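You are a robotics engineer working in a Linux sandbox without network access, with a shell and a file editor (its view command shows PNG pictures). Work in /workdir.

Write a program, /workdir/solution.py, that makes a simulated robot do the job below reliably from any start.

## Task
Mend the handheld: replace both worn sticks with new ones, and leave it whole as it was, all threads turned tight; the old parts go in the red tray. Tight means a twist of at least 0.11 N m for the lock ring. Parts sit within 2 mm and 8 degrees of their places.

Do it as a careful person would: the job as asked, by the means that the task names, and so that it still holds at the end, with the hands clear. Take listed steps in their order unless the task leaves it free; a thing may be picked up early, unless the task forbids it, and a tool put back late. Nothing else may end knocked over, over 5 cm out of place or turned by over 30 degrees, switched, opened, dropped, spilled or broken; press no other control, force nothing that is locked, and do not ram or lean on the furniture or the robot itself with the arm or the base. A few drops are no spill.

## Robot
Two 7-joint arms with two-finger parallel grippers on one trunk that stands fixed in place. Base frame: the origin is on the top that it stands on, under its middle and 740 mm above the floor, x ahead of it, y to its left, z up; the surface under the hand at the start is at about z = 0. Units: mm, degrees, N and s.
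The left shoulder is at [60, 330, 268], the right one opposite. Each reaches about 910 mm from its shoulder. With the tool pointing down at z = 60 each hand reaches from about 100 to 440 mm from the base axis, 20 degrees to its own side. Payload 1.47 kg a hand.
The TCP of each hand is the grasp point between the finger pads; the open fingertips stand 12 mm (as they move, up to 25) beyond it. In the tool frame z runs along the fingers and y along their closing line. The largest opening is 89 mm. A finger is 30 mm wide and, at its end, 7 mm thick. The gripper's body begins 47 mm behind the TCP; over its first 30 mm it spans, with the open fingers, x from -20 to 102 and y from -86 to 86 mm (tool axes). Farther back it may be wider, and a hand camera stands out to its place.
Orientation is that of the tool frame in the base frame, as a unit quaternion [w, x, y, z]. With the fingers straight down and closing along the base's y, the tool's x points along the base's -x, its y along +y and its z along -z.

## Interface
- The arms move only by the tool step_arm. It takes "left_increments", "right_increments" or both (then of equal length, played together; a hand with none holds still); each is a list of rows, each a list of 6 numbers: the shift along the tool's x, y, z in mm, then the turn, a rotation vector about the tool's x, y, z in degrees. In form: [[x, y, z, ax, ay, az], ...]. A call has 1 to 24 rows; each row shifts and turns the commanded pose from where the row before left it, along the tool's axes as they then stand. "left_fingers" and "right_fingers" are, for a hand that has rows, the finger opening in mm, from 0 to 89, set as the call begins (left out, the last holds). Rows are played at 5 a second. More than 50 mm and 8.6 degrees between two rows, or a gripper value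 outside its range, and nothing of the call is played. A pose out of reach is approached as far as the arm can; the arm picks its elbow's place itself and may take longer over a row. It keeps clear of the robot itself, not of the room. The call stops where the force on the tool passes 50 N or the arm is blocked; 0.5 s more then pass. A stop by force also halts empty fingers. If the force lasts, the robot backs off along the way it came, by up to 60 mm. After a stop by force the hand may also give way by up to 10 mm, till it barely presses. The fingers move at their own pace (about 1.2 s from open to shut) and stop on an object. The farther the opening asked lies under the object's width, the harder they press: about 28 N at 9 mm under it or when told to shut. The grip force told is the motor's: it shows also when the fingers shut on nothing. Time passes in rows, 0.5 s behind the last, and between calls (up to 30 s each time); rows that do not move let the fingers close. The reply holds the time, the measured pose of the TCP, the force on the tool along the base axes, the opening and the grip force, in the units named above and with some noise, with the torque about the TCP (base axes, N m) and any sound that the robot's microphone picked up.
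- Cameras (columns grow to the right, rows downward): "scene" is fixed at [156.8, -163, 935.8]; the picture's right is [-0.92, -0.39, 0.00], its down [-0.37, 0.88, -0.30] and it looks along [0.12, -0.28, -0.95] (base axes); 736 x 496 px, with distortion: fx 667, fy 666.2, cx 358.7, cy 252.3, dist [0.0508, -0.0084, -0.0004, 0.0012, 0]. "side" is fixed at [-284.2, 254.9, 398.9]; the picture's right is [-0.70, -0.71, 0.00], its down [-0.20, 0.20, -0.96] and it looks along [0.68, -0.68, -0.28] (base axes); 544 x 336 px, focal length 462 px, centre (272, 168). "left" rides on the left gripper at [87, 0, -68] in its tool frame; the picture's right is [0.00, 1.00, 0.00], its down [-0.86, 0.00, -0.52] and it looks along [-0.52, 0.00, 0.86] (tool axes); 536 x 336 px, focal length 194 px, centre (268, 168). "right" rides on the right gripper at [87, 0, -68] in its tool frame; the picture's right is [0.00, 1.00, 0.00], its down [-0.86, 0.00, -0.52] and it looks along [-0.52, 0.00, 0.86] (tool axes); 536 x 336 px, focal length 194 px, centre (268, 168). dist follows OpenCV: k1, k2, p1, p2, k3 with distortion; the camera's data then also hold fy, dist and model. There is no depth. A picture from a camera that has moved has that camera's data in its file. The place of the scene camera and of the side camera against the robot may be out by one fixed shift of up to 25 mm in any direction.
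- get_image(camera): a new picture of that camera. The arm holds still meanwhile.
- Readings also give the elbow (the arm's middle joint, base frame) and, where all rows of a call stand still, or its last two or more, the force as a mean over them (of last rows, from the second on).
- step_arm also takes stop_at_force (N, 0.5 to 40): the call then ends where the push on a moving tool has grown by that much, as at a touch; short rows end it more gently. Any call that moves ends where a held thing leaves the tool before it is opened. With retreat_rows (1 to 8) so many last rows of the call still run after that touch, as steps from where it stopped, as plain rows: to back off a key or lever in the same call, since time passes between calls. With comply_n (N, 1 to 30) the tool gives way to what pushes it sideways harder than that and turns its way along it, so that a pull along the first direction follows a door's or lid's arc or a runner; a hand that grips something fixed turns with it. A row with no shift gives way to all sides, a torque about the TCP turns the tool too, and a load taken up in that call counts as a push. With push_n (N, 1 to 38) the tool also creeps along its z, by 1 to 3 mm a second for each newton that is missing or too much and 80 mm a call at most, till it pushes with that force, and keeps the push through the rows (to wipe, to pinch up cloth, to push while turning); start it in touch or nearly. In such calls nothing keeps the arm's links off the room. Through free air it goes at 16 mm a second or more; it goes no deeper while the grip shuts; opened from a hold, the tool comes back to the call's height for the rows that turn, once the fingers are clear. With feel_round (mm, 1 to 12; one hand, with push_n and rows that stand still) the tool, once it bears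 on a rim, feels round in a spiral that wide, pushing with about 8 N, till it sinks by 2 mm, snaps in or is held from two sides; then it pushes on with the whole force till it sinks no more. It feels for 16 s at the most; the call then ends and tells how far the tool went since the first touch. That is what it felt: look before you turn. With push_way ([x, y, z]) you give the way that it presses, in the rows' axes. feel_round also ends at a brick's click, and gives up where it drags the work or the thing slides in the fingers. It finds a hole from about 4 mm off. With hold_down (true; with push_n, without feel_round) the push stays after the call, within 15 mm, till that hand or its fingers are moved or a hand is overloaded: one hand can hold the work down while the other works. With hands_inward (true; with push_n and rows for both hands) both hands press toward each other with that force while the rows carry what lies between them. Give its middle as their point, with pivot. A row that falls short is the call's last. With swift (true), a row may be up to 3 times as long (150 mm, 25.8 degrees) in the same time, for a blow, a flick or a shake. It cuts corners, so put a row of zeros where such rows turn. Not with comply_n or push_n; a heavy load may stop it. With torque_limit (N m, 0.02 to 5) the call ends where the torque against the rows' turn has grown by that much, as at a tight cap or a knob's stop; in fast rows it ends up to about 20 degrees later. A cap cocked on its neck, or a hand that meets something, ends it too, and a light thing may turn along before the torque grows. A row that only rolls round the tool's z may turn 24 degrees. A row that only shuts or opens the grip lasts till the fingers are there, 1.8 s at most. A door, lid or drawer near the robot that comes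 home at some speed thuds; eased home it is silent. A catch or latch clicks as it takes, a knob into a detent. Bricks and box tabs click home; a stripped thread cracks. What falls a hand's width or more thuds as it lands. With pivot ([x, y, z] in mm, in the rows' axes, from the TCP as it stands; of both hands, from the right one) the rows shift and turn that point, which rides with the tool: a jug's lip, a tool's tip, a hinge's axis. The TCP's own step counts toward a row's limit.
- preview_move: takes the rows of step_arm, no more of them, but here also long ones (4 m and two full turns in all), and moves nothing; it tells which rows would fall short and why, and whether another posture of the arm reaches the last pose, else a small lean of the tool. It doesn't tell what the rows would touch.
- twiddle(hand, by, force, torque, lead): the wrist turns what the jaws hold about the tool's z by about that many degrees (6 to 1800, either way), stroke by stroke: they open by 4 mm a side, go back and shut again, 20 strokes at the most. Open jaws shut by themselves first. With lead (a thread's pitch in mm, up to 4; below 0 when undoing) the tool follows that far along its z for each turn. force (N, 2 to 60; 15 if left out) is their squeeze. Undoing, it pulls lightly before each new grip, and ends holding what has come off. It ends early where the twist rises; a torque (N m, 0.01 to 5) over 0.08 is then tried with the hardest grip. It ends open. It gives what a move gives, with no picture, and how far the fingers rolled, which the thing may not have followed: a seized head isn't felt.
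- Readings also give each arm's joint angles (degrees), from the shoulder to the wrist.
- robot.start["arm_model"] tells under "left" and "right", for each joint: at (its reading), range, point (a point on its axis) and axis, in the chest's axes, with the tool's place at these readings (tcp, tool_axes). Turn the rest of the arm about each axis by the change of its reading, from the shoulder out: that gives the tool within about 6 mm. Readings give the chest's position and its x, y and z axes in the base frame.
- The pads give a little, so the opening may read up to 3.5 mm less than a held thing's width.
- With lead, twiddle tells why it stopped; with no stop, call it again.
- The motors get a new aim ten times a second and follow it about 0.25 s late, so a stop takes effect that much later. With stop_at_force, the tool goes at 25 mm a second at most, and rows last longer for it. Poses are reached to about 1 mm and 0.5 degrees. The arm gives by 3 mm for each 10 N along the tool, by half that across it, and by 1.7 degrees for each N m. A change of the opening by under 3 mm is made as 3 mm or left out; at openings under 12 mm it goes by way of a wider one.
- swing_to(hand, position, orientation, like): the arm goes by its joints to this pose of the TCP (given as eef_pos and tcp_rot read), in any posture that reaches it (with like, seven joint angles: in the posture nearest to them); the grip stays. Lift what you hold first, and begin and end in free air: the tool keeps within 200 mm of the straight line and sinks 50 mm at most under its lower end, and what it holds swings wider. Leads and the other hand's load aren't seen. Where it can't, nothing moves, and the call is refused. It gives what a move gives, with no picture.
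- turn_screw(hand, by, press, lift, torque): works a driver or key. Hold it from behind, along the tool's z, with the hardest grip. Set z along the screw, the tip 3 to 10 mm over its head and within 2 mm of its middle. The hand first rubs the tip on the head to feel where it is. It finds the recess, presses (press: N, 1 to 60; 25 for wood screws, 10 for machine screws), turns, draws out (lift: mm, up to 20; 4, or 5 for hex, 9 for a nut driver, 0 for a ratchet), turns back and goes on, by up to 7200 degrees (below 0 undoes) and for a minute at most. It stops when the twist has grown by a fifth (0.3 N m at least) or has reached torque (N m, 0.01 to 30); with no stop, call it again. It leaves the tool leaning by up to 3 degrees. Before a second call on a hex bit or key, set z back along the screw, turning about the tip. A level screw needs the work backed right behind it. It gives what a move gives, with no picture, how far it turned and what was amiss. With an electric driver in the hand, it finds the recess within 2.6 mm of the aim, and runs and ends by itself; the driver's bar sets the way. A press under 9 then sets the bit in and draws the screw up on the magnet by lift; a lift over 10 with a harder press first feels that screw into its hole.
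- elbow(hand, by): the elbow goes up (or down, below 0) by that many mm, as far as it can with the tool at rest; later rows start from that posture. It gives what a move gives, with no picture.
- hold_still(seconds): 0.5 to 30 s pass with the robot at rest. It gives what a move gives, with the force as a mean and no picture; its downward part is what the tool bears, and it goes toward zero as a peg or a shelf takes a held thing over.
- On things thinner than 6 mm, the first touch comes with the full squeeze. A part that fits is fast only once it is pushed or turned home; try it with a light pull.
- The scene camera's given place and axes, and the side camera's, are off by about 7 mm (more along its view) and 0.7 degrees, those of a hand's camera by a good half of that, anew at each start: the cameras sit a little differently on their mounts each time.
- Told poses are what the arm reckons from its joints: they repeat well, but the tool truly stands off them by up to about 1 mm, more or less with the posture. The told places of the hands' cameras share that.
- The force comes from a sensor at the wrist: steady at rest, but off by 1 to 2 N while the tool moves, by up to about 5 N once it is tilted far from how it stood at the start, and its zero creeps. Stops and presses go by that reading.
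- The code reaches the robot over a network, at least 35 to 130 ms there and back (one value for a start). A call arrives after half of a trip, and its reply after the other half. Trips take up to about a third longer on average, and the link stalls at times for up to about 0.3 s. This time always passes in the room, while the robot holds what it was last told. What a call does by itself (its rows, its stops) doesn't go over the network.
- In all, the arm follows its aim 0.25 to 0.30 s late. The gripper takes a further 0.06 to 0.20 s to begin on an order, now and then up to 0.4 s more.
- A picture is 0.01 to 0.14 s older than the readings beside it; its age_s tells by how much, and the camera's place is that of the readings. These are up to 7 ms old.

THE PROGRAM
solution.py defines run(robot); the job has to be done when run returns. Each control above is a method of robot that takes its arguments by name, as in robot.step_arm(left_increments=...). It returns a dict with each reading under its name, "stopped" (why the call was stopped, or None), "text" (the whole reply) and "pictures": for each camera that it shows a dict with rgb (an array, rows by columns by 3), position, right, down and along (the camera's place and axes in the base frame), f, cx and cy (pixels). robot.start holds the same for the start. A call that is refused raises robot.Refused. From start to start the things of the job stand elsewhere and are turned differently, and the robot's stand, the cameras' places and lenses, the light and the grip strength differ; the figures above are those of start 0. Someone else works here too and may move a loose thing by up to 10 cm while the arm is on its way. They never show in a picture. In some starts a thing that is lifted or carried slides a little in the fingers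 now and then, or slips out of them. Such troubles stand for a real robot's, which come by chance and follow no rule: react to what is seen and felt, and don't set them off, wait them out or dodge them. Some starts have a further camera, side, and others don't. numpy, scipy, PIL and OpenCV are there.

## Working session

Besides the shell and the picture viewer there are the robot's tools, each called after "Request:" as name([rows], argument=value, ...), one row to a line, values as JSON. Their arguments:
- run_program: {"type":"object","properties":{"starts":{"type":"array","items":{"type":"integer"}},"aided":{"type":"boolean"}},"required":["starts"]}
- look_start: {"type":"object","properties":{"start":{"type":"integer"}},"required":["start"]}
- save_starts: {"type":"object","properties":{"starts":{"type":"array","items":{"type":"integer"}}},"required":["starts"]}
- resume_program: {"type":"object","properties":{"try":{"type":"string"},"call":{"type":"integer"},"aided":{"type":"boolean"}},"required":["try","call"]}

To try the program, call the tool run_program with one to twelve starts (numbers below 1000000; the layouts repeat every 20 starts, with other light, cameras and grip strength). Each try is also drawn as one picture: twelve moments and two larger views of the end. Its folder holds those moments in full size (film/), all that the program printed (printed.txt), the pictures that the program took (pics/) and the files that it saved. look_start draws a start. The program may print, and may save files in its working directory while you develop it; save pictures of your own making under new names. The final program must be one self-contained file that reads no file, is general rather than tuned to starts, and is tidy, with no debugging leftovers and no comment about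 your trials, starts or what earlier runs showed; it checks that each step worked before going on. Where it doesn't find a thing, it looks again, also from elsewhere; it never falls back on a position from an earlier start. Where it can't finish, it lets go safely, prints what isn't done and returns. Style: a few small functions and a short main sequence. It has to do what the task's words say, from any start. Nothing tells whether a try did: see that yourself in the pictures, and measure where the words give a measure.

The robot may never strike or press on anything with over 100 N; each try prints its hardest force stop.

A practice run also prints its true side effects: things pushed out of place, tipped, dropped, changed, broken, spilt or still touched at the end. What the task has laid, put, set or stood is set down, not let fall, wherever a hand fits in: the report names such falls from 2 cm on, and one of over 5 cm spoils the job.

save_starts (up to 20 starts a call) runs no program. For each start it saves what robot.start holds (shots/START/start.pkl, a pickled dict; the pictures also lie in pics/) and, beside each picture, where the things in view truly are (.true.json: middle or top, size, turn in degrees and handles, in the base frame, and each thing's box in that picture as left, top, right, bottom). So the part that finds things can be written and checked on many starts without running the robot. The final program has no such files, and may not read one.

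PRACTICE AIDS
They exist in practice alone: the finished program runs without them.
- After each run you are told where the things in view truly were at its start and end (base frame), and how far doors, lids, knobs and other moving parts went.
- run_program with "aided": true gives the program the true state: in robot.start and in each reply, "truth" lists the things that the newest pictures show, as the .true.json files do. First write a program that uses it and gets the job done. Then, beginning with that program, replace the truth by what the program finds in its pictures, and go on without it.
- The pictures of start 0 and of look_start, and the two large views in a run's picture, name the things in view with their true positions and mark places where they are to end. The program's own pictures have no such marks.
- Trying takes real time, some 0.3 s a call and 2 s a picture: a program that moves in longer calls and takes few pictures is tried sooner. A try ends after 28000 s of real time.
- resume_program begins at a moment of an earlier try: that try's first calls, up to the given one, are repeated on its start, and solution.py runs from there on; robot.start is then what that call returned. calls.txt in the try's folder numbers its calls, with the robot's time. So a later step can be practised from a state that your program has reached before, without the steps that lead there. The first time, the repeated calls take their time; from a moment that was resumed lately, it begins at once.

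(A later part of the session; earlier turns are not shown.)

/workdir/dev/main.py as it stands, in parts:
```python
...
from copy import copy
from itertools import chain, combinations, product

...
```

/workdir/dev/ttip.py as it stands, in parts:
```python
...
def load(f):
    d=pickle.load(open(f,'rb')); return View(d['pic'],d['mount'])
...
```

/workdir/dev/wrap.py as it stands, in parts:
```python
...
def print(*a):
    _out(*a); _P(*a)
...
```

Request:
run_program(starts=[364,365,366,367,368,369,370,371,372,373,374,375])

```text
start 364: the program ran to its end; ended at 507 s after 338 calls; force stops 0; side effects: none; picture: runs/051_start364/film.png
truly, at the start (base frame, mm): new stick middle [369.0, -115.0, 22.0], turned -68.0 degrees; new stick middle [389.0, -165.0, 22.0], turned -68.0 degrees; lock ring middle [242.0, -121.0, 33.0], turned -90.0 degrees; lock ring middle [242.0, -289.0, 33.0], turned -90.0 degrees; worn stick middle [240.0, -121.0, 32.0], turned -90.0 degrees; worn stick middle [240.0, -289.0, 32.0], turned -90.0 degrees; red tray top [365.0, -293.0, 4.0], turned 26.0 degrees; red tray middle [365.0, -293.0, 9.0], turned 26.0 degrees; handheld middle [230.0, -205.0, 20.0], turned -90.0 degrees; blue plug middle [320.0, 46.0, 6.0], turned -180.0 degrees; green tray middle [381.0, -140.0, 6.0], turned -68.0 degrees; red plug middle [277.0, 46.0, 6.0], turned -180.0 degrees; drift logger middle [438.0, 152.0, 33.0], turned -90.0 degrees; leaflet middle [564.0, -250.0, 133.0], turned -90.0 degrees; yellow plug middle [234.0, 46.0, 6.0], turned -180.0 degrees; green plug middle [191.0, 46.0, 6.0], turned -180.0 degrees
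truly, at the end (base frame, mm): new stick middle [240.0, -289.0, 32.0], turned -91.0 degrees; new stick middle [241.0, -121.0, 32.0], turned -90.0 degrees; lock ring middle [243.0, -121.0, 33.0], turned -62.0 degrees; lock ring middle [241.0, -289.0, 33.0], turned -58.0 degrees; worn stick middle [342.0, -304.0, 22.0], turned -147.0 degrees; worn stick middle [385.0, -284.0, 22.0], turned -110.0 degrees; red tray top [365.0, -293.0, 4.0], turned 26.0 degrees; handheld middle [230.0, -205.0, 20.0], turned -90.0 degrees; red tray middle [365.0, -293.0, 9.0], turned 26.0 degrees; green tray middle [381.0, -140.0, 6.0], turned -68.0 degrees; leaflet middle [564.0, -250.0, 133.0], turned -90.0 degrees; stick jig middle [438.0, 318.0, 45.0], turned -90.0 degrees; drift logger middle [438.0, 152.0, 33.0], turned -90.0 degrees; yellow plug middle [234.0, 46.0, 6.0], turned -180.0 degrees; red plug middle [277.0, 46.0, 6.0], turned -180.0 degrees; wiring chart middle [586.0, 235.0, 133.0], turned -90.0 degrees
Both sticks are replaced and both lock rings are tight.

start 365: the program ran to its end; ended at 495 s after 338 calls; force stops 0; side effects: none; picture: runs/051_start365/film.png
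truly, at the start (base frame, mm): new stick middle [393.0, -100.0, 22.0], turned -81.0 degrees; new stick middle [401.0, -153.0, 22.0], turned -81.0 degrees; lock ring middle [292.0, -171.0, 33.0], turned -90.0 degrees; lock ring middle [292.0, -339.0, 33.0], turned -90.0 degrees; worn stick middle [290.0, -171.0, 32.0], turned -90.0 degrees; worn stick middle [290.0, -339.0, 32.0], turned -90.0 degrees; red tray top [416.0, -356.0, 4.0], turned -92.0 degrees; drift logger middle [488.0, 102.0, 33.0], turned -90.0 degrees; blue plug middle [370.0, -4.0, 6.0], turned -180.0 degrees; green tray middle [399.0, -126.0, 6.0], turned -81.0 degrees; red plug middle [327.0, -4.0, 6.0], turned -180.0 degrees; yellow plug middle [284.0, -4.0, 6.0], turned -180.0 degrees; wiring chart middle [636.0, 185.0, 133.0], turned -90.0 degrees; green plug middle [241.0, -4.0, 6.0], turned -180.0 degrees; leaflet middle [587.0, -290.0, 133.0], turned -95.0 degrees; handheld middle [280.0, -255.0, 20.0], turned -90.0 degrees
truly, at the end (base frame, mm): new stick middle [291.0, -172.0, 32.0], turned -91.0 degrees; new stick middle [289.0, -340.0, 32.0], turned -91.0 degrees; lock ring middle [293.0, -171.0, 33.0], turned -57.0 degrees; lock ring middle [291.0, -339.0, 33.0], turned -62.0 degrees; worn stick middle [413.0, -383.0, 22.0], turned -144.0 degrees; worn stick middle [414.0, -333.0, 22.0], turned -107.0 degrees; red tray top [416.0, -356.0, 4.0], turned -92.0 degrees; handheld middle [280.0, -255.0, 20.0], turned -90.0 degrees; red tray middle [416.0, -356.0, 9.0], turned -92.0 degrees; green tray middle [403.0, -130.0, 6.0], turned -81.0 degrees; leaflet middle [587.0, -290.0, 133.0], turned -95.0 degrees; stick jig middle [488.0, 268.0, 45.0], turned -90.0 degrees; yellow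 plug middle [284.0, -4.0, 6.0], turned -180.0 degrees; red plug middle [327.0, -4.0, 6.0], turned -180.0 degrees; green plug middle [241.0, -4.0, 6.0], turned -180.0 degrees; blue plug middle [370.0, -4.0, 6.0], turned -180.0 degrees
Both sticks are replaced and both lock rings are tight.

start 366: the program ran to its end; ended at 508 s after 347 calls; force stops 0; side effects: none; picture: runs/051_start366/film.png
truly, at the start (base frame, mm): new stick middle [430.0, -103.0, 22.0], turned -80.0 degrees; new stick middle [439.0, -156.0, 22.0], turned -80.0 degrees; lock ring middle [292.0, -121.0, 33.0], turned -90.0 degrees; lock ring middle [292.0, -289.0, 33.0], turned -90.0 degrees; worn stick middle [290.0, -121.0, 32.0], turned -90.0 degrees; worn stick middle [290.0, -289.0, 32.0], turned -90.0 degrees; red tray top [411.0, -324.0, 4.0], turned 104.0 degrees; drift logger middle [488.0, 152.0, 33.0], turned -90.0 degrees; green tray middle [436.0, -129.0, 6.0], turned -80.0 degrees; blue plug middle [370.0, 46.0, 6.0], turned -180.0 degrees; leaflet middle [606.0, -251.0, 133.0], turned -90.0 degrees; red plug middle [327.0, 46.0, 6.0], turned -180.0 degrees; red tray middle [411.0, -324.0, 9.0], turned 104.0 degrees; wiring chart middle [636.0, 235.0, 133.0], turned -90.0 degrees; yellow plug middle [284.0, 46.0, 6.0], turned -180.0 degrees; handheld middle [280.0, -205.0, 20.0], turned -90.0 degrees
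truly, at the end (base frame, mm): new stick middle [291.0, -121.0, 32.0], turned -89.0 degrees; new stick middle [289.0, -289.0, 32.0], turned -91.0 degrees; lock ring middle [293.0, -121.0, 33.0], turned -58.0 degrees; lock ring middle [291.0, -289.0, 33.0], turned -51.0 degrees; worn stick middle [414.0, -351.0, 22.0], turned -146.0 degrees; worn stick middle [403.0, -301.0, 22.0], turned -114.0 degrees; red tray top [411.0, -324.0, 4.0], turned 104.0 degrees; handheld middle [280.0, -205.0, 20.0], turned -90.0 degrees; red tray middle [411.0, -324.0, 9.0], turned 104.0 degrees; green tray middle [436.0, -129.0, 6.0], turned -80.0 degrees; leaflet middle [606.0, -251.0, 133.0], turned -90.0 degrees; stick jig middle [488.0, 318.0, 45.0], turned -90.0 degrees; yellow plug middle [284.0, 46.0, 6.0], turned -180.0 degrees; red plug middle [327.0, 46.0, 6.0], turned -180.0 degrees; green plug middle [241.0, 46.0, 6.0], turned -180.0 degrees; blue plug middle [370.0, 46.0, 6.0], turned -180.0 degrees
Both sticks are replaced and both lock rings are tight.

start 367: the program ran to its end; ended at 497 s after 343 calls; force stops 0; side effects: none; picture: runs/051_start367/film.png
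truly, at the start (base frame, mm): new stick middle [403.0, -170.0, 22.0], turned -72.0 degrees; new stick middle [419.0, -221.0, 22.0], turned -72.0 degrees; lock ring middle [292.0, -221.0, 33.0], turned -90.0 degrees; lock ring middle [292.0, -389.0, 33.0], turned -90.0 degrees; worn stick middle [290.0, -221.0, 32.0], turned -90.0 degrees; worn stick middle [290.0, -389.0, 32.0], turned -90.0 degrees; red tray top [408.0, -363.0, 4.0], turned -100.0 degrees; leaflet middle [604.0, -356.0, 133.0], turned -91.0 degrees; drift logger middle [488.0, 52.0, 33.0], turned -90.0 degrees; red tray middle [408.0, -363.0, 9.0], turned -100.0 degrees; wiring chart middle [636.0, 135.0, 133.0], turned -90.0 degrees; blue plug middle [370.0, -54.0, 6.0], turned -180.0 degrees; red plug middle [327.0, -54.0, 6.0], turned -180.0 degrees; handheld middle [280.0, -305.0, 20.0], turned -90.0 degrees; yellow plug middle [284.0, -54.0, 6.0], turned -180.0 degrees; stick jig middle [488.0, 218.0, 45.0], turned -90.0 degrees
truly, at the end (base frame, mm): new stick middle [289.0, -388.0, 32.0], turned -90.0 degrees; new stick middle [291.0, -220.0, 32.0], turned -89.0 degrees; lock ring middle [293.0, -220.0, 33.0], turned -66.0 degrees; lock ring middle [291.0, -388.0, 33.0], turned -57.0 degrees; worn stick middle [399.0, -388.0, 22.0], turned -143.0 degrees; worn stick middle [410.0, -339.0, 22.0], turned -97.0 degrees; red tray top [408.0, -363.0, 4.0], turned -100.0 degrees; handheld middle [280.0, -304.0, 20.0], turned -90.0 degrees; red tray middle [408.0, -363.0, 9.0], turned -100.0 degrees; green tray middle [413.0, -195.0, 6.0], turned -72.0 degrees; leaflet middle [604.0, -356.0, 133.0], turned -91.0 degrees; stick jig middle [488.0, 218.0, 45.0], turned -90.0 degrees; yellow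 plug middle [284.0, -54.0, 6.0], turned -180.0 degrees; red plug middle [327.0, -54.0, 6.0], turned -180.0 degrees; green plug middle [241.0, -54.0, 6.0], turned -180.0 degrees; blue plug middle [370.0, -54.0, 6.0], turned -180.0 degrees
Both sticks are replaced and both lock rings are tight.

start 368: the program ran to its end; ended at 486 s after 342 calls; force stops 0; side effects: none; picture: runs/051_start368/film.png
truly, at the start (base frame, mm): new stick middle [435.0, -102.0, 22.0], turned -109.0 degrees; new stick middle [417.0, -152.0, 22.0], turned -109.0 degrees; lock ring middle [292.0, -121.0, 33.0], turned -90.0 degrees; lock ring middle [292.0, -289.0, 33.0], turned -90.0 degrees; worn stick middle [290.0, -121.0, 32.0], turned -90.0 degrees; worn stick middle [290.0, -289.0, 32.0], turned -90.0 degrees; red tray top [412.0, -325.0, 4.0], turned -170.0 degrees; red tray middle [412.0, -325.0, 9.0], turned -170.0 degrees; drift logger middle [488.0, 152.0, 33.0], turned -90.0 degrees; handheld middle [280.0, -205.0, 20.0], turned -90.0 degrees; green tray middle [428.0, -128.0, 6.0], turned -109.0 degrees; blue plug middle [370.0, 46.0, 6.0], turned -180.0 degrees; leaflet middle [611.0, -264.0, 133.0], turned -89.0 degrees; wiring chart middle [636.0, 235.0, 133.0], turned -90.0 degrees; red plug middle [327.0, 46.0, 6.0], turned -180.0 degrees; yellow plug middle [284.0, 46.0, 6.0], turned -180.0 degrees
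truly, at the end (base frame, mm): new stick middle [291.0, -121.0, 32.0], turned -90.0 degrees; new stick middle [290.0, -289.0, 32.0], turned -90.0 degrees; lock ring middle [293.0, -121.0, 33.0], turned -58.0 degrees; lock ring middle [291.0, -289.0, 33.0], turned -56.0 degrees; worn stick middle [383.0, -330.0, 22.0], turned -145.0 degrees; worn stick middle [436.0, -323.0, 22.0], turned -114.0 degrees; red tray top [412.0, -326.0, 4.0], turned -170.0 degrees; handheld middle [280.0, -205.0, 20.0], turned -90.0 degrees; red tray middle [412.0, -326.0, 9.0], turned -170.0 degrees; green tray middle [428.0, -128.0, 6.0], turned -109.0 degrees; leaflet middle [611.0, -264.0, 133.0], turned -89.0 degrees; stick jig middle [488.0, 318.0, 45.0], turned -90.0 degrees; yellow plug middle [284.0, 46.0, 6.0], turned -180.0 degrees; red plug middle [327.0, 46.0, 6.0], turned -180.0 degrees; green plug middle [241.0, 46.0, 6.0], turned -180.0 degrees; blue plug middle [370.0, 46.0, 6.0], turned -180.0 degrees
Both sticks are replaced and both lock rings are tight.

start 369: the program ran to its end; ended at 484 s after 339 calls; force stops 0; side effects: none; picture: runs/051_start369/film.png
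truly, at the start (base frame, mm): new stick middle [394.0, -142.0, 22.0], turned -90.0 degrees; new stick middle [394.0, -196.0, 22.0], turned -90.0 degrees; lock ring middle [292.0, -171.0, 33.0], turned -90.0 degrees; lock ring middle [292.0, -339.0, 33.0], turned -90.0 degrees; worn stick middle [290.0, -171.0, 32.0], turned -90.0 degrees; worn stick middle [290.0, -339.0, 32.0], turned -90.0 degrees; red tray top [407.0, -310.0, 4.0], turned -90.0 degrees; red tray middle [407.0, -310.0, 9.0], turned -90.0 degrees; handheld middle [280.0, -255.0, 20.0], turned -90.0 degrees; leaflet middle [583.0, -265.0, 133.0], turned -96.0 degrees; green tray middle [396.0, -169.0, 6.0], turned -90.0 degrees; drift logger middle [488.0, 102.0, 33.0], turned -90.0 degrees; blue plug middle [370.0, -5.0, 6.0], turned -180.0 degrees; red plug middle [327.0, -5.0, 6.0], turned -180.0 degrees; wiring chart middle [636.0, 185.0, 133.0], turned -90.0 degrees; yellow plug middle [284.0, -5.0, 6.0], turned -180.0 degrees
truly, at the end (base frame, mm): new stick middle [290.0, -172.0, 32.0], turned -90.0 degrees; new stick middle [289.0, -340.0, 32.0], turned -91.0 degrees; lock ring middle [293.0, -171.0, 33.0], turned -57.0 degrees; lock ring middle [291.0, -339.0, 33.0], turned -64.0 degrees; worn stick middle [404.0, -338.0, 22.0], turned -135.0 degrees; worn stick middle [404.0, -287.0, 22.0], turned -100.0 degrees; red tray top [407.0, -310.0, 4.0], turned -90.0 degrees; handheld middle [280.0, -255.0, 20.0], turned -90.0 degrees; red tray middle [407.0, -310.0, 9.0], turned -90.0 degrees; green tray middle [396.0, -169.0, 6.0], turned -90.0 degrees; leaflet middle [583.0, -265.0, 133.0], turned -96.0 degrees; stick jig middle [488.0, 268.0, 45.0], turned -90.0 degrees; yellow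 plug middle [284.0, -5.0, 6.0], turned -180.0 degrees; red plug middle [327.0, -5.0, 6.0], turned -180.0 degrees; green plug middle [241.0, -5.0, 6.0], turned -180.0 degrees; blue plug middle [370.0, -5.0, 6.0], turned -180.0 degrees
Both sticks are replaced and both lock rings are tight.

start 370: the program ran to its end; ended at 496 s after 338 calls; force stops 0; side effects: none; picture: runs/051_start370/film.png
truly, at the start (base frame, mm): new stick middle [383.0, -161.0, 22.0], turned -90.0 degrees; new stick middle [383.0, -215.0, 22.0], turned -90.0 degrees; lock ring middle [242.0, -221.0, 33.0], turned -90.0 degrees; lock ring middle [242.0, -389.0, 33.0], turned -90.0 degrees; worn stick middle [240.0, -221.0, 32.0], turned -90.0 degrees; worn stick middle [240.0, -389.0, 32.0], turned -90.0 degrees; red tray top [384.0, -391.0, 4.0], turned 31.0 degrees; drift logger middle [438.0, 52.0, 33.0], turned -90.0 degrees; blue plug middle [320.0, -54.0, 6.0], turned -180.0 degrees; leaflet middle [581.0, -369.0, 133.0], turned -90.0 degrees; red plug middle [277.0, -54.0, 6.0], turned -180.0 degrees; green tray middle [385.0, -188.0, 6.0], turned -90.0 degrees; yellow plug middle [234.0, -54.0, 6.0], turned -180.0 degrees; wiring chart middle [586.0, 135.0, 133.0], turned -90.0 degrees; red tray middle [384.0, -391.0, 9.0], turned 31.0 degrees; green plug middle [191.0, -54.0, 6.0], turned -180.0 degrees
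truly, at the end (base frame, mm): new stick middle [241.0, -220.0, 32.0], turned -90.0 degrees; new stick middle [239.0, -389.0, 32.0], turned -92.0 degrees; lock ring middle [243.0, -221.0, 33.0], turned -60.0 degrees; lock ring middle [241.0, -389.0, 33.0], turned -59.0 degrees; worn stick middle [360.0, -405.0, 22.0], turned -147.0 degrees; worn stick middle [403.0, -379.0, 22.0], turned -99.0 degrees; red tray top [384.0, -391.0, 4.0], turned 31.0 degrees; handheld middle [230.0, -305.0, 20.0], turned -90.0 degrees; red tray middle [384.0, -391.0, 9.0], turned 31.0 degrees; green tray middle [385.0, -188.0, 6.0], turned -90.0 degrees; leaflet middle [581.0, -369.0, 133.0], turned -90.0 degrees; stick jig middle [438.0, 218.0, 45.0], turned -90.0 degrees; yellow plug middle [234.0, -54.0, 6.0], turned -180.0 degrees; red plug middle [277.0, -54.0, 6.0], turned -180.0 degrees; green plug middle [191.0, -54.0, 6.0], turned -180.0 degrees; blue plug middle [320.0, -54.0, 6.0], turned -180.0 degrees
Both sticks are replaced and both lock rings are tight.

start 371: the program ran to its end; ended at 495 s after 338 calls; force stops 0; side effects: none; picture: runs/051_start371/film.png
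truly, at the start (base frame, mm): new stick middle [295.0, -164.0, 22.0], turned -86.0 degrees; new stick middle [299.0, -218.0, 22.0], turned -86.0 degrees; lock ring middle [192.0, -221.0, 33.0], turned -90.0 degrees; lock ring middle [192.0, -389.0, 33.0], turned -90.0 degrees; worn stick middle [190.0, -221.0, 32.0], turned -90.0 degrees; worn stick middle [190.0, -389.0, 32.0], turned -90.0 degrees; red tray top [301.0, -410.0, 4.0], turned -90.0 degrees; leaflet middle [464.0, -340.0, 133.0], turned -88.0 degrees; wiring chart middle [536.0, 135.0, 133.0], turned -90.0 degrees; drift logger middle [388.0, 52.0, 33.0], turned -90.0 degrees; red tray middle [301.0, -410.0, 9.0], turned -90.0 degrees; stick jig middle [388.0, 218.0, 45.0], turned -90.0 degrees; green tray middle [299.0, -191.0, 6.0], turned -86.0 degrees; blue plug middle [270.0, -55.0, 6.0], turned -180.0 degrees; red plug middle [227.0, -55.0, 6.0], turned -180.0 degrees; handheld middle [180.0, -305.0, 20.0], turned -90.0 degrees
truly, at the end (base frame, mm): new stick middle [190.0, -221.0, 32.0], turned -90.0 degrees; new stick middle [189.0, -390.0, 32.0], turned -90.0 degrees; lock ring middle [193.0, -222.0, 33.0], turned -58.0 degrees; lock ring middle [191.0, -390.0, 33.0], turned -59.0 degrees; worn stick middle [299.0, -435.0, 22.0], turned -162.0 degrees; worn stick middle [300.0, -387.0, 22.0], turned -99.0 degrees; red tray top [301.0, -410.0, 4.0], turned -90.0 degrees; handheld middle [180.0, -305.0, 20.0], turned -90.0 degrees; red tray middle [301.0, -410.0, 9.0], turned -90.0 degrees; green tray middle [303.0, -195.0, 6.0], turned -87.0 degrees; leaflet middle [464.0, -340.0, 133.0], turned -88.0 degrees; stick jig middle [388.0, 218.0, 45.0], turned -90.0 degrees; yellow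 plug middle [184.0, -55.0, 6.0], turned -180.0 degrees; wiring chart middle [536.0, 135.0, 133.0], turned -90.0 degrees; red plug middle [227.0, -55.0, 6.0], turned -180.0 degrees; green plug middle [141.0, -55.0, 6.0], turned -180.0 degrees
Both sticks are replaced and both lock rings are tight.

start 372: the program ran to its end; ended at 572 s after 380 calls; force stops 0; side effects: none; picture: runs/051_start372/film.png
truly, at the start (base frame, mm): new stick middle [348.0, -74.0, 22.0], turned -85.0 degrees; new stick middle [353.0, -127.0, 22.0], turned -85.0 degrees; lock ring middle [242.0, -121.0, 33.0], turned -90.0 degrees; lock ring middle [242.0, -289.0, 33.0], turned -90.0 degrees; worn stick middle [240.0, -121.0, 32.0], turned -90.0 degrees; worn stick middle [240.0, -289.0, 32.0], turned -90.0 degrees; red tray top [378.0, -336.0, 4.0], turned -109.0 degrees; green tray middle [353.0, -100.0, 6.0], turned -85.0 degrees; blue plug middle [320.0, 46.0, 6.0], turned -180.0 degrees; red tray middle [378.0, -336.0, 9.0], turned -109.0 degrees; red plug middle [277.0, 46.0, 6.0], turned -180.0 degrees; drift logger middle [438.0, 152.0, 33.0], turned -90.0 degrees; handheld middle [230.0, -205.0, 20.0], turned -90.0 degrees; yellow plug middle [234.0, 46.0, 6.0], turned -180.0 degrees; leaflet middle [559.0, -251.0, 133.0], turned -92.0 degrees; green plug middle [191.0, 46.0, 6.0], turned -180.0 degrees
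truly, at the end (base frame, mm): new stick middle [241.0, -121.0, 32.0], turned -89.0 degrees; new stick middle [239.0, -288.0, 32.0], turned -91.0 degrees; lock ring middle [243.0, -121.0, 33.0], turned -62.0 degrees; lock ring middle [241.0, -289.0, 33.0], turned -63.0 degrees; worn stick middle [367.0, -360.0, 22.0], turned -154.0 degrees; worn stick middle [384.0, -313.0, 22.0], turned -118.0 degrees; red tray top [378.0, -336.0, 4.0], turned -109.0 degrees; handheld middle [230.0, -204.0, 20.0], turned -90.0 degrees; red tray middle [378.0, -336.0, 9.0], turned -109.0 degrees; green tray middle [353.0, -100.0, 6.0], turned -85.0 degrees; leaflet middle [559.0, -251.0, 133.0], turned -92.0 degrees; stick jig middle [438.0, 318.0, 45.0], turned -90.0 degrees; drift logger middle [438.0, 152.0, 33.0], turned -90.0 degrees; yellow plug middle [234.0, 45.0, 6.0], turned 179.0 degrees; wiring chart middle [586.0, 235.0, 133.0], turned -90.0 degrees; red plug middle [277.0, 46.0, 6.0], turned -180.0 degrees
fit_ring: the lock ring is not in the fingers
Both sticks are replaced and both lock rings are tight.

start 373: the program ran to its end; ended at 494 s after 339 calls; force stops 0; side effects: none; picture: runs/051_start373/film.png
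truly, at the start (base frame, mm): new stick middle [305.0, -76.0, 22.0], turned -93.0 degrees; new stick middle [302.0, -130.0, 22.0], turned -93.0 degrees; lock ring middle [192.0, -121.0, 33.0], turned -90.0 degrees; lock ring middle [192.0, -289.0, 33.0], turned -90.0 degrees; worn stick middle [190.0, -121.0, 32.0], turned -90.0 degrees; worn stick middle [190.0, -289.0, 32.0], turned -90.0 degrees; red tray top [289.0, -251.0, 4.0], turned -80.0 degrees; leaflet middle [475.0, -247.0, 133.0], turned -86.0 degrees; green tray middle [305.0, -103.0, 6.0], turned -93.0 degrees; drift logger middle [388.0, 152.0, 33.0], turned -90.0 degrees; blue plug middle [270.0, 45.0, 6.0], turned -180.0 degrees; red tray middle [289.0, -251.0, 9.0], turned -80.0 degrees; red plug middle [227.0, 45.0, 6.0], turned -180.0 degrees; yellow plug middle [184.0, 45.0, 6.0], turned -180.0 degrees; wiring chart middle [536.0, 235.0, 133.0], turned -90.0 degrees; handheld middle [180.0, -205.0, 20.0], turned -90.0 degrees
truly, at the end (base frame, mm): new stick middle [191.0, -121.0, 32.0], turned -90.0 degrees; new stick middle [189.0, -290.0, 32.0], turned -89.0 degrees; lock ring middle [193.0, -122.0, 33.0], turned -37.0 degrees; lock ring middle [191.0, -290.0, 33.0], turned -70.0 degrees; worn stick middle [292.0, -277.0, 22.0], turned -144.0 degrees; worn stick middle [283.0, -230.0, 22.0], turned -104.0 degrees; red tray top [289.0, -251.0, 4.0], turned -80.0 degrees; handheld middle [180.0, -205.0, 20.0], turned -90.0 degrees; red tray middle [289.0, -251.0, 9.0], turned -80.0 degrees; green tray middle [306.0, -103.0, 6.0], turned -93.0 degrees; leaflet middle [475.0, -247.0, 133.0], turned -86.0 degrees; stick jig middle [388.0, 318.0, 45.0], turned -90.0 degrees; wiring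 chart middle [536.0, 235.0, 133.0], turned -90.0 degrees; drift logger middle [388.0, 152.0, 33.0], turned -90.0 degrees; yellow plug middle [184.0, 45.0, 6.0], turned -180.0 degrees; red plug middle [227.0, 45.0, 6.0], turned -180.0 degrees
Both sticks are replaced and both lock rings are tight.

start 374: the program ran to its end; ended at 497 s after 339 calls; force stops 0; side effects: none; picture: runs/051_start374/film.png
truly, at the start (base frame, mm): new stick middle [383.0, -72.0, 22.0], turned -71.0 degrees; new stick middle [400.0, -124.0, 22.0], turned -71.0 degrees; lock ring middle [242.0, -121.0, 33.0], turned -90.0 degrees; lock ring middle [242.0, -289.0, 33.0], turned -90.0 degrees; worn stick middle [240.0, -121.0, 32.0], turned -90.0 degrees; worn stick middle [240.0, -289.0, 32.0], turned -90.0 degrees; red tray top [368.0, -250.0, 4.0], turned 52.0 degrees; green tray middle [393.0, -97.0, 6.0], turned -71.0 degrees; leaflet middle [571.0, -264.0, 133.0], turned -92.0 degrees; red tray middle [368.0, -250.0, 9.0], turned 52.0 degrees; blue plug middle [320.0, 46.0, 6.0], turned -180.0 degrees; drift logger middle [438.0, 152.0, 33.0], turned -90.0 degrees; red plug middle [277.0, 46.0, 6.0], turned -180.0 degrees; handheld middle [230.0, -205.0, 20.0], turned -90.0 degrees; yellow plug middle [234.0, 46.0, 6.0], turned -180.0 degrees; wiring chart middle [586.0, 235.0, 133.0], turned -90.0 degrees
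truly, at the end (base frame, mm): new stick middle [241.0, -120.0, 32.0], turned -90.0 degrees; new stick middle [239.0, -288.0, 32.0], turned -92.0 degrees; lock ring middle [243.0, -121.0, 33.0], turned -36.0 degrees; lock ring middle [241.0, -289.0, 33.0], turned -59.0 degrees; worn stick middle [349.0, -270.0, 22.0], turned -139.0 degrees; worn stick middle [382.0, -232.0, 22.0], turned -103.0 degrees; red tray top [368.0, -250.0, 4.0], turned 52.0 degrees; handheld middle [230.0, -204.0, 20.0], turned -90.0 degrees; red tray middle [368.0, -250.0, 9.0], turned 52.0 degrees; green tray middle [393.0, -97.0, 6.0], turned -71.0 degrees; leaflet middle [571.0, -264.0, 133.0], turned -92.0 degrees; stick jig middle [438.0, 318.0, 45.0], turned -90.0 degrees; drift logger middle [438.0, 152.0, 33.0], turned -90.0 degrees; yellow plug middle [234.0, 46.0, 6.0], turned -180.0 degrees; red plug middle [277.0, 46.0, 6.0], turned -180.0 degrees; wiring chart middle [586.0, 235.0, 133.0], turned -90.0 degrees
Both sticks are replaced and both lock rings are tight.

start 375: the program ran to its end; ended at 488 s after 344 calls; force stops 0; side effects: none; picture: runs/051_start375/film.png
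truly, at the start (base frame, mm): new stick middle [341.0, -77.0, 22.0], turned -83.0 degrees; new stick middle [348.0, -131.0, 22.0], turned -83.0 degrees; lock ring middle [242.0, -121.0, 33.0], turned -90.0 degrees; lock ring middle [242.0, -289.0, 33.0], turned -90.0 degrees; worn stick middle [240.0, -121.0, 32.0], turned -90.0 degrees; worn stick middle [240.0, -289.0, 32.0], turned -90.0 degrees; red tray top [357.0, -260.0, 4.0], turned -90.0 degrees; leaflet middle [514.0, -226.0, 133.0], turned -88.0 degrees; drift logger middle [438.0, 152.0, 33.0], turned -90.0 degrees; red tray middle [357.0, -260.0, 9.0], turned -90.0 degrees; wiring chart middle [586.0, 235.0, 133.0], turned -90.0 degrees; handheld middle [230.0, -205.0, 20.0], turned -90.0 degrees; green tray middle [346.0, -104.0, 6.0], turned -83.0 degrees; blue plug middle [320.0, 46.0, 6.0], turned -180.0 degrees; red plug middle [277.0, 46.0, 6.0], turned -180.0 degrees; yellow plug middle [234.0, 46.0, 6.0], turned -180.0 degrees
truly, at the end (base frame, mm): new stick middle [241.0, -121.0, 32.0], turned -90.0 degrees; new stick middle [240.0, -289.0, 32.0], turned -90.0 degrees; lock ring middle [243.0, -121.0, 33.0], turned -60.0 degrees; lock ring middle [241.0, -289.0, 33.0], turned -57.0 degrees; worn stick middle [353.0, -287.0, 22.0], turned -141.0 degrees; worn stick middle [357.0, -237.0, 22.0], turned -104.0 degrees; red tray top [357.0, -260.0, 4.0], turned -90.0 degrees; handheld middle [230.0, -205.0, 20.0], turned -90.0 degrees; red tray middle [357.0, -260.0, 9.0], turned -90.0 degrees; green tray middle [346.0, -104.0, 6.0], turned -83.0 degrees; leaflet middle [514.0, -226.0, 133.0], turned -88.0 degrees; stick jig middle [438.0, 318.0, 45.0], turned -90.0 degrees; drift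 logger middle [438.0, 152.0, 33.0], turned -90.0 degrees; yellow plug middle [234.0, 46.0, 6.0], turned -180.0 degrees; wiring chart middle [586.0, 235.0, 133.0], turned -90.0 degrees; red plug middle [277.0, 46.0, 6.0], turned -180.0 degrees
Both sticks are replaced and both lock rings are tight.
```

```bash
cd /workdir; ls runs/051_start372/film | head -30; sed -n 200,250p runs/051_start372/calls.txt | tr '\n' ';'; echo; grep -h -E "^ *[0-9.]+ #[0-9]+ (fit_ring|\.screw_on) " runs/0*/log.txt | grep "new " | sed 's/.*| //' | tail -20; python - <<'E'
from PIL import Image, ImageDraw
import glob,json
fs=sorted(glob.glob('runs/051_start372/pics/*_right.png'))
print([f.split('/')[-1][:3] for f in fs])
E
```

```text
00_0s.png
01_23s.png
02_47s.png
03_85s.png
04_112s.png
05_144s.png
06_181s.png
07_224s.png
08_277s.png
09_384s.png
10_478s.png
11_572s.png
200 285.3 s step_arm;201 285.4 s get_image;202 286.8 s step_arm;203 286.8 s get_image;204 289.9 s step_arm;205 289.9 s get_image;206 291.8 s step_arm;207 292.8 s step_arm;208 295.0 s step_arm;209 296.4 s step_arm;210 298.2 s step_arm;211 299.9 s step_arm;212 300.7 s step_arm;213 303.4 s step_arm;214 304.6 s step_arm;215 305.4 s step_arm;216 306.5 s step_arm;217 310.7 s step_arm;218 312.3 s step_arm;219 313.1 s step_arm;220 314.7 s step_arm;221 317.5 s step_arm;222 318.6 s step_arm;223 319.4 s step_arm;224 321.0 s step_arm;225 323.6 s step_arm;226 324.6 s step_arm;227 325.5 s step_arm;228 327.1 s step_arm;229 329.7 s step_arm;230 331.3 s step_arm;231 332.1 s step_arm;232 333.9 s step_arm;233 336.3 s step_arm;234 337.5 s step_arm;235 338.3 s step_arm;236 340.0 s step_arm;237 342.5 s step_arm;238 343.7 s step_arm;239 344.5 s step_arm;240 346.1 s step_arm;241 350.4 s step_arm;242 351.6 s step_arm;243 352.4 s step_arm;244 354.0 s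 step_arm;245 357.1 s step_arm;246 358.2 s step_arm;247 359.0 s step_arm;248 360.4 s step_arm;249 361.8 s step_arm;250 363.3 s step_arm;
new [-1.2  1.6 32. ]y-90t0 lock[-0.2  0.6 33. ]y-58t0
new [-1.3  0.2 32. ]y-90t0 lock[ 0.7  0.2 33. ]y-67t0
new [-1.3  0.4 32. ]y-90t0 lock[ 0.7  0.4 33. ]y-67t0
new [-7.  -1.5 35. ]y-30t14 lock[ 0.   0.5 53. ]y-60t16
new [-6.8 -0.6 35. ]y-26t14 lock[ 0.2  0.4 53. ]y-62t20
new [-6.9 -0.7 35. ]y-24t14 lock[-0.9 -0.7 53. ]y-66t16
new [-6.6  0.6 35. ]y-20t14 lock[-0.6 -0.4 53. ]y-68t21
new [-7.  -2.6 35. ]y-24t15 lock[-2.  -0.6 51. ]y-70t35
new [-1.7  0.7 32. ]y-89t0 lock[ 0.3 -0.3 33. ]y-59t0
new [-1.4  0.2 32. ]y-89t0 lock[ 0.6 -0.8 33. ]y-59t0
new [-2.7 -0.4 32. ]y-90t0 lock[-0.7 -0.4 33. ]y-58t0
new [-2.   0.6 32. ]y-90t0 lock[ 0.   0.6 33. ]y-58t0
new [-2.1  0.7 32. ]y-89t0 lock[-0.1 -0.3 33. ]y-65t0
new [-2.5  0.8 32. ]y-89t0 lock[ 0.5 -0.2 33. ]y-65t0
new [-1.6  0.5 32. ]y-90t0 lock[-0.6 -0.5 33. ]y-59t0
new [-1.1  0.9 32. ]y-90t0 lock[-0.1 -0.1 33. ]y-59t0
new [-1.1 -1.  32. ]y-90t0 lock[ 0.9 -1.  33. ]y-56t0
new [-0.4 -0.5 32. ]y-90t0 lock[ 0.6 -0.5 33. ]y-56t0
new [-1.6 -0.7 32. ]y-90t0 lock[ 0.4 -0.7 33. ]y-57t0
new [-1.8 -0.7 32. ]y-90t0 lock[ 0.2 -0.7 33. ]y-57t0
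['000', '014', '016', '018', '021', '023', '025', '028', '030', '065', '074', '076', '079', '081', '114', '123', '125', '128', '130', '133', '141', '149', '153', '155', '157', '165', '174', '176', '178', '179', '183', '185', '187', '200', '202', '205', '207', '208', '211', '213', '215', '229', '231', '233', '235', '237', '239', '303', '306', '308', '310', '312', '314', '348', '350', '354', '356', '358', '360', '362', '423', '425']
```

```bash
cd /workdir; sed -n 255,315p runs/051_start372/calls.txt | tr '\n' ';'; python - <<'E'
from PIL import Image, ImageDraw
import glob,json
names=[f'runs/051_start372/pics/{n}_right.png' for n in '312 314 348 350 354 356 358 360 362'.split()]
W,H=536,336
im=Image.new('RGB',(W*3,H*((len(names)+2)//3)))
for i,f in enumerate(names):
    p=Image.open(f).convert('RGB'); j=json.load(open(f[:-4]+'.json'))
    ImageDraw.Draw(p).text((4,4),f.split('/')[-1]+str([round(x) for x in j['position']]),fill=(255,0,255))
    im.paste(p,(W*(i%3),H*(i//3)))
im.save('v/a.png')
E
```

```text
255 370.5 s step_arm;256 371.9 s step_arm;257 373.3 s step_arm;258 374.8 s step_arm;259 376.2 s step_arm;260 377.6 s step_arm;261 378.8 s step_arm;262 379.8 s step_arm;263 381.2 s step_arm;264 381.3 s get_image;265 384.3 s step_arm;266 384.4 s get_image;267 386.3 s step_arm;268 386.4 s get_image;269 389.4 s step_arm;270 389.5 s get_image;271 392.1 s step_arm;272 392.2 s get_image;273 395.2 s step_arm;274 395.3 s get_image;275 397.1 s step_arm;276 398.2 s step_arm;277 400.3 s step_arm;278 401.5 s step_arm;279 402.9 s step_arm;280 403.9 s step_arm;281 406.1 s step_arm;282 407.5 s step_arm;283 409.5 s step_arm;284 410.6 s step_arm;285 412.7 s step_arm;286 413.9 s step_arm;287 416.6 s step_arm;288 417.6 s step_arm;289 419.7 s step_arm;290 420.9 s step_arm;291 424.1 s step_arm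;292 425.2 s step_arm;293 427.3 s step_arm;294 428.5 s step_arm;295 429.9 s step_arm;296 431.0 s step_arm;297 433.1 s step_arm;298 434.4 s step_arm;299 435.8 s step_arm;300 436.9 s step_arm;301 439.1 s step_arm;302 440.6 s step_arm;303 441.8 s step_arm;304 443.1 s step_arm;305 446.3 s step_arm;306 446.3 s get_image;307 449.4 s step_arm;308 449.5 s get_image;309 450.6 s step_arm;310 453.2 s step_arm;311 453.3 s get_image;312 455.3 s step_arm;313 455.4 s get_image;314 457.4 s step_arm;315 457.4 s get_image;
```

View /workdir/v/a.png

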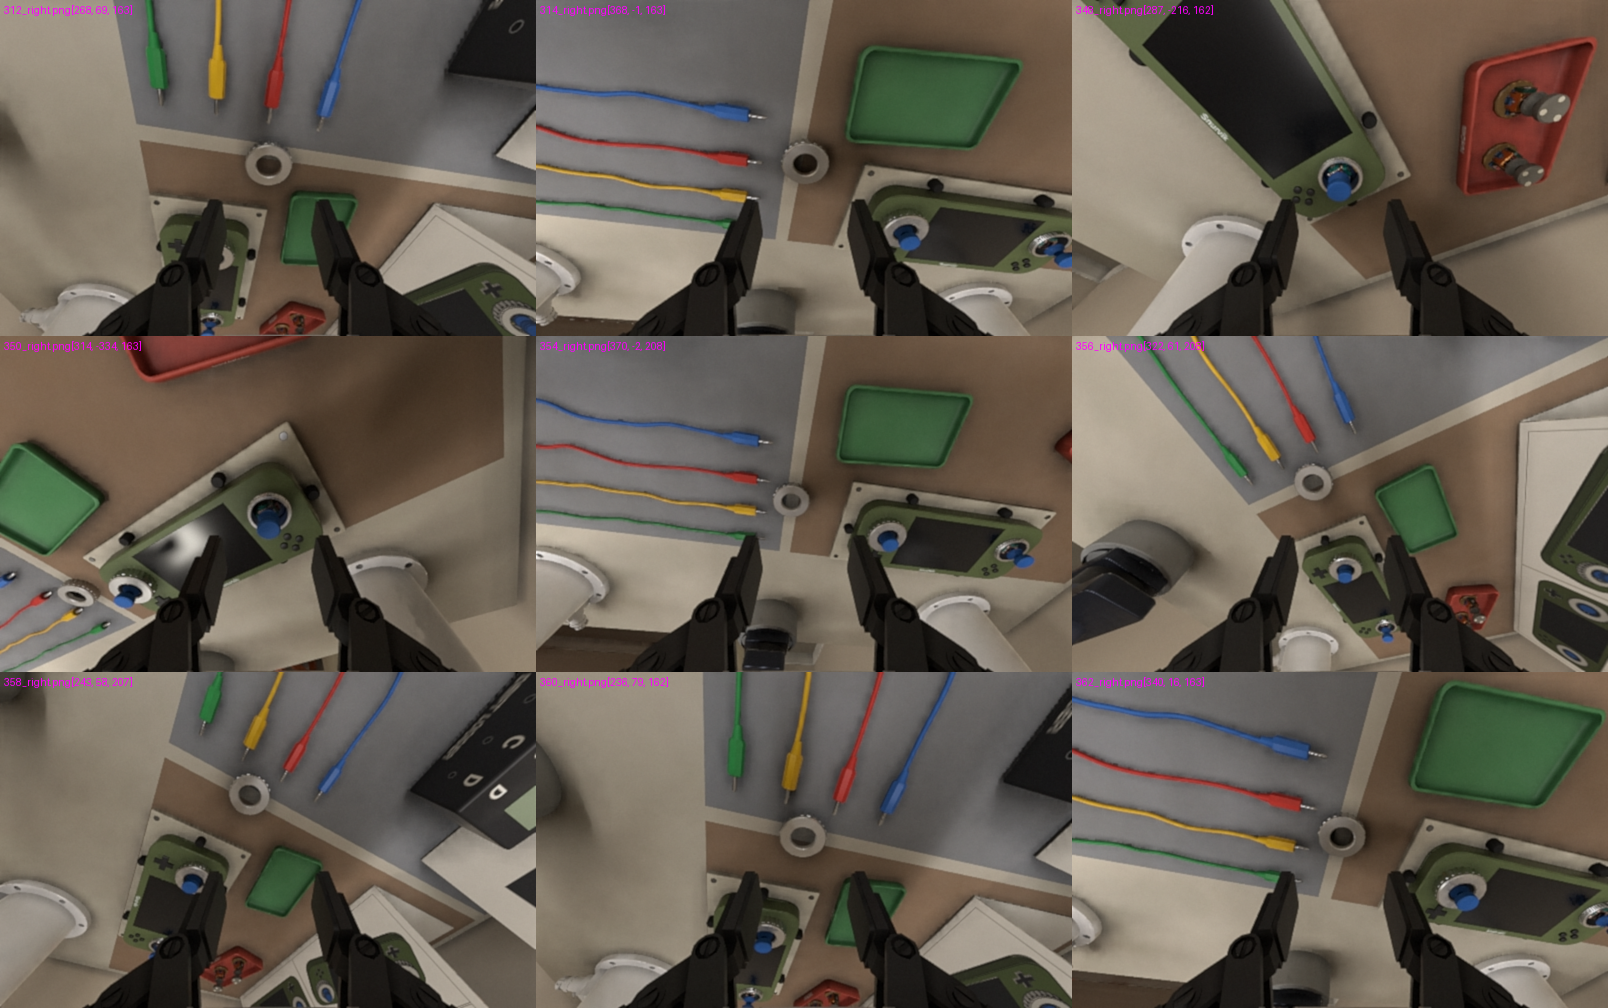

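```bash
cd /workdir; sed -i 's/^from itertools import chain, combinations, product/from itertools import combinations, product/' dev/main.py; cp dev/main.py solution.py; diff dev/main_v7.py solution.py; python -c "import solution; print(solution.run)"; rm -rf __pycache__
```

```text
7c7
< from itertools import chain, combinations, product
---
> from itertools import combinations, product
<function run at 0x7f7714aa23e0>
```

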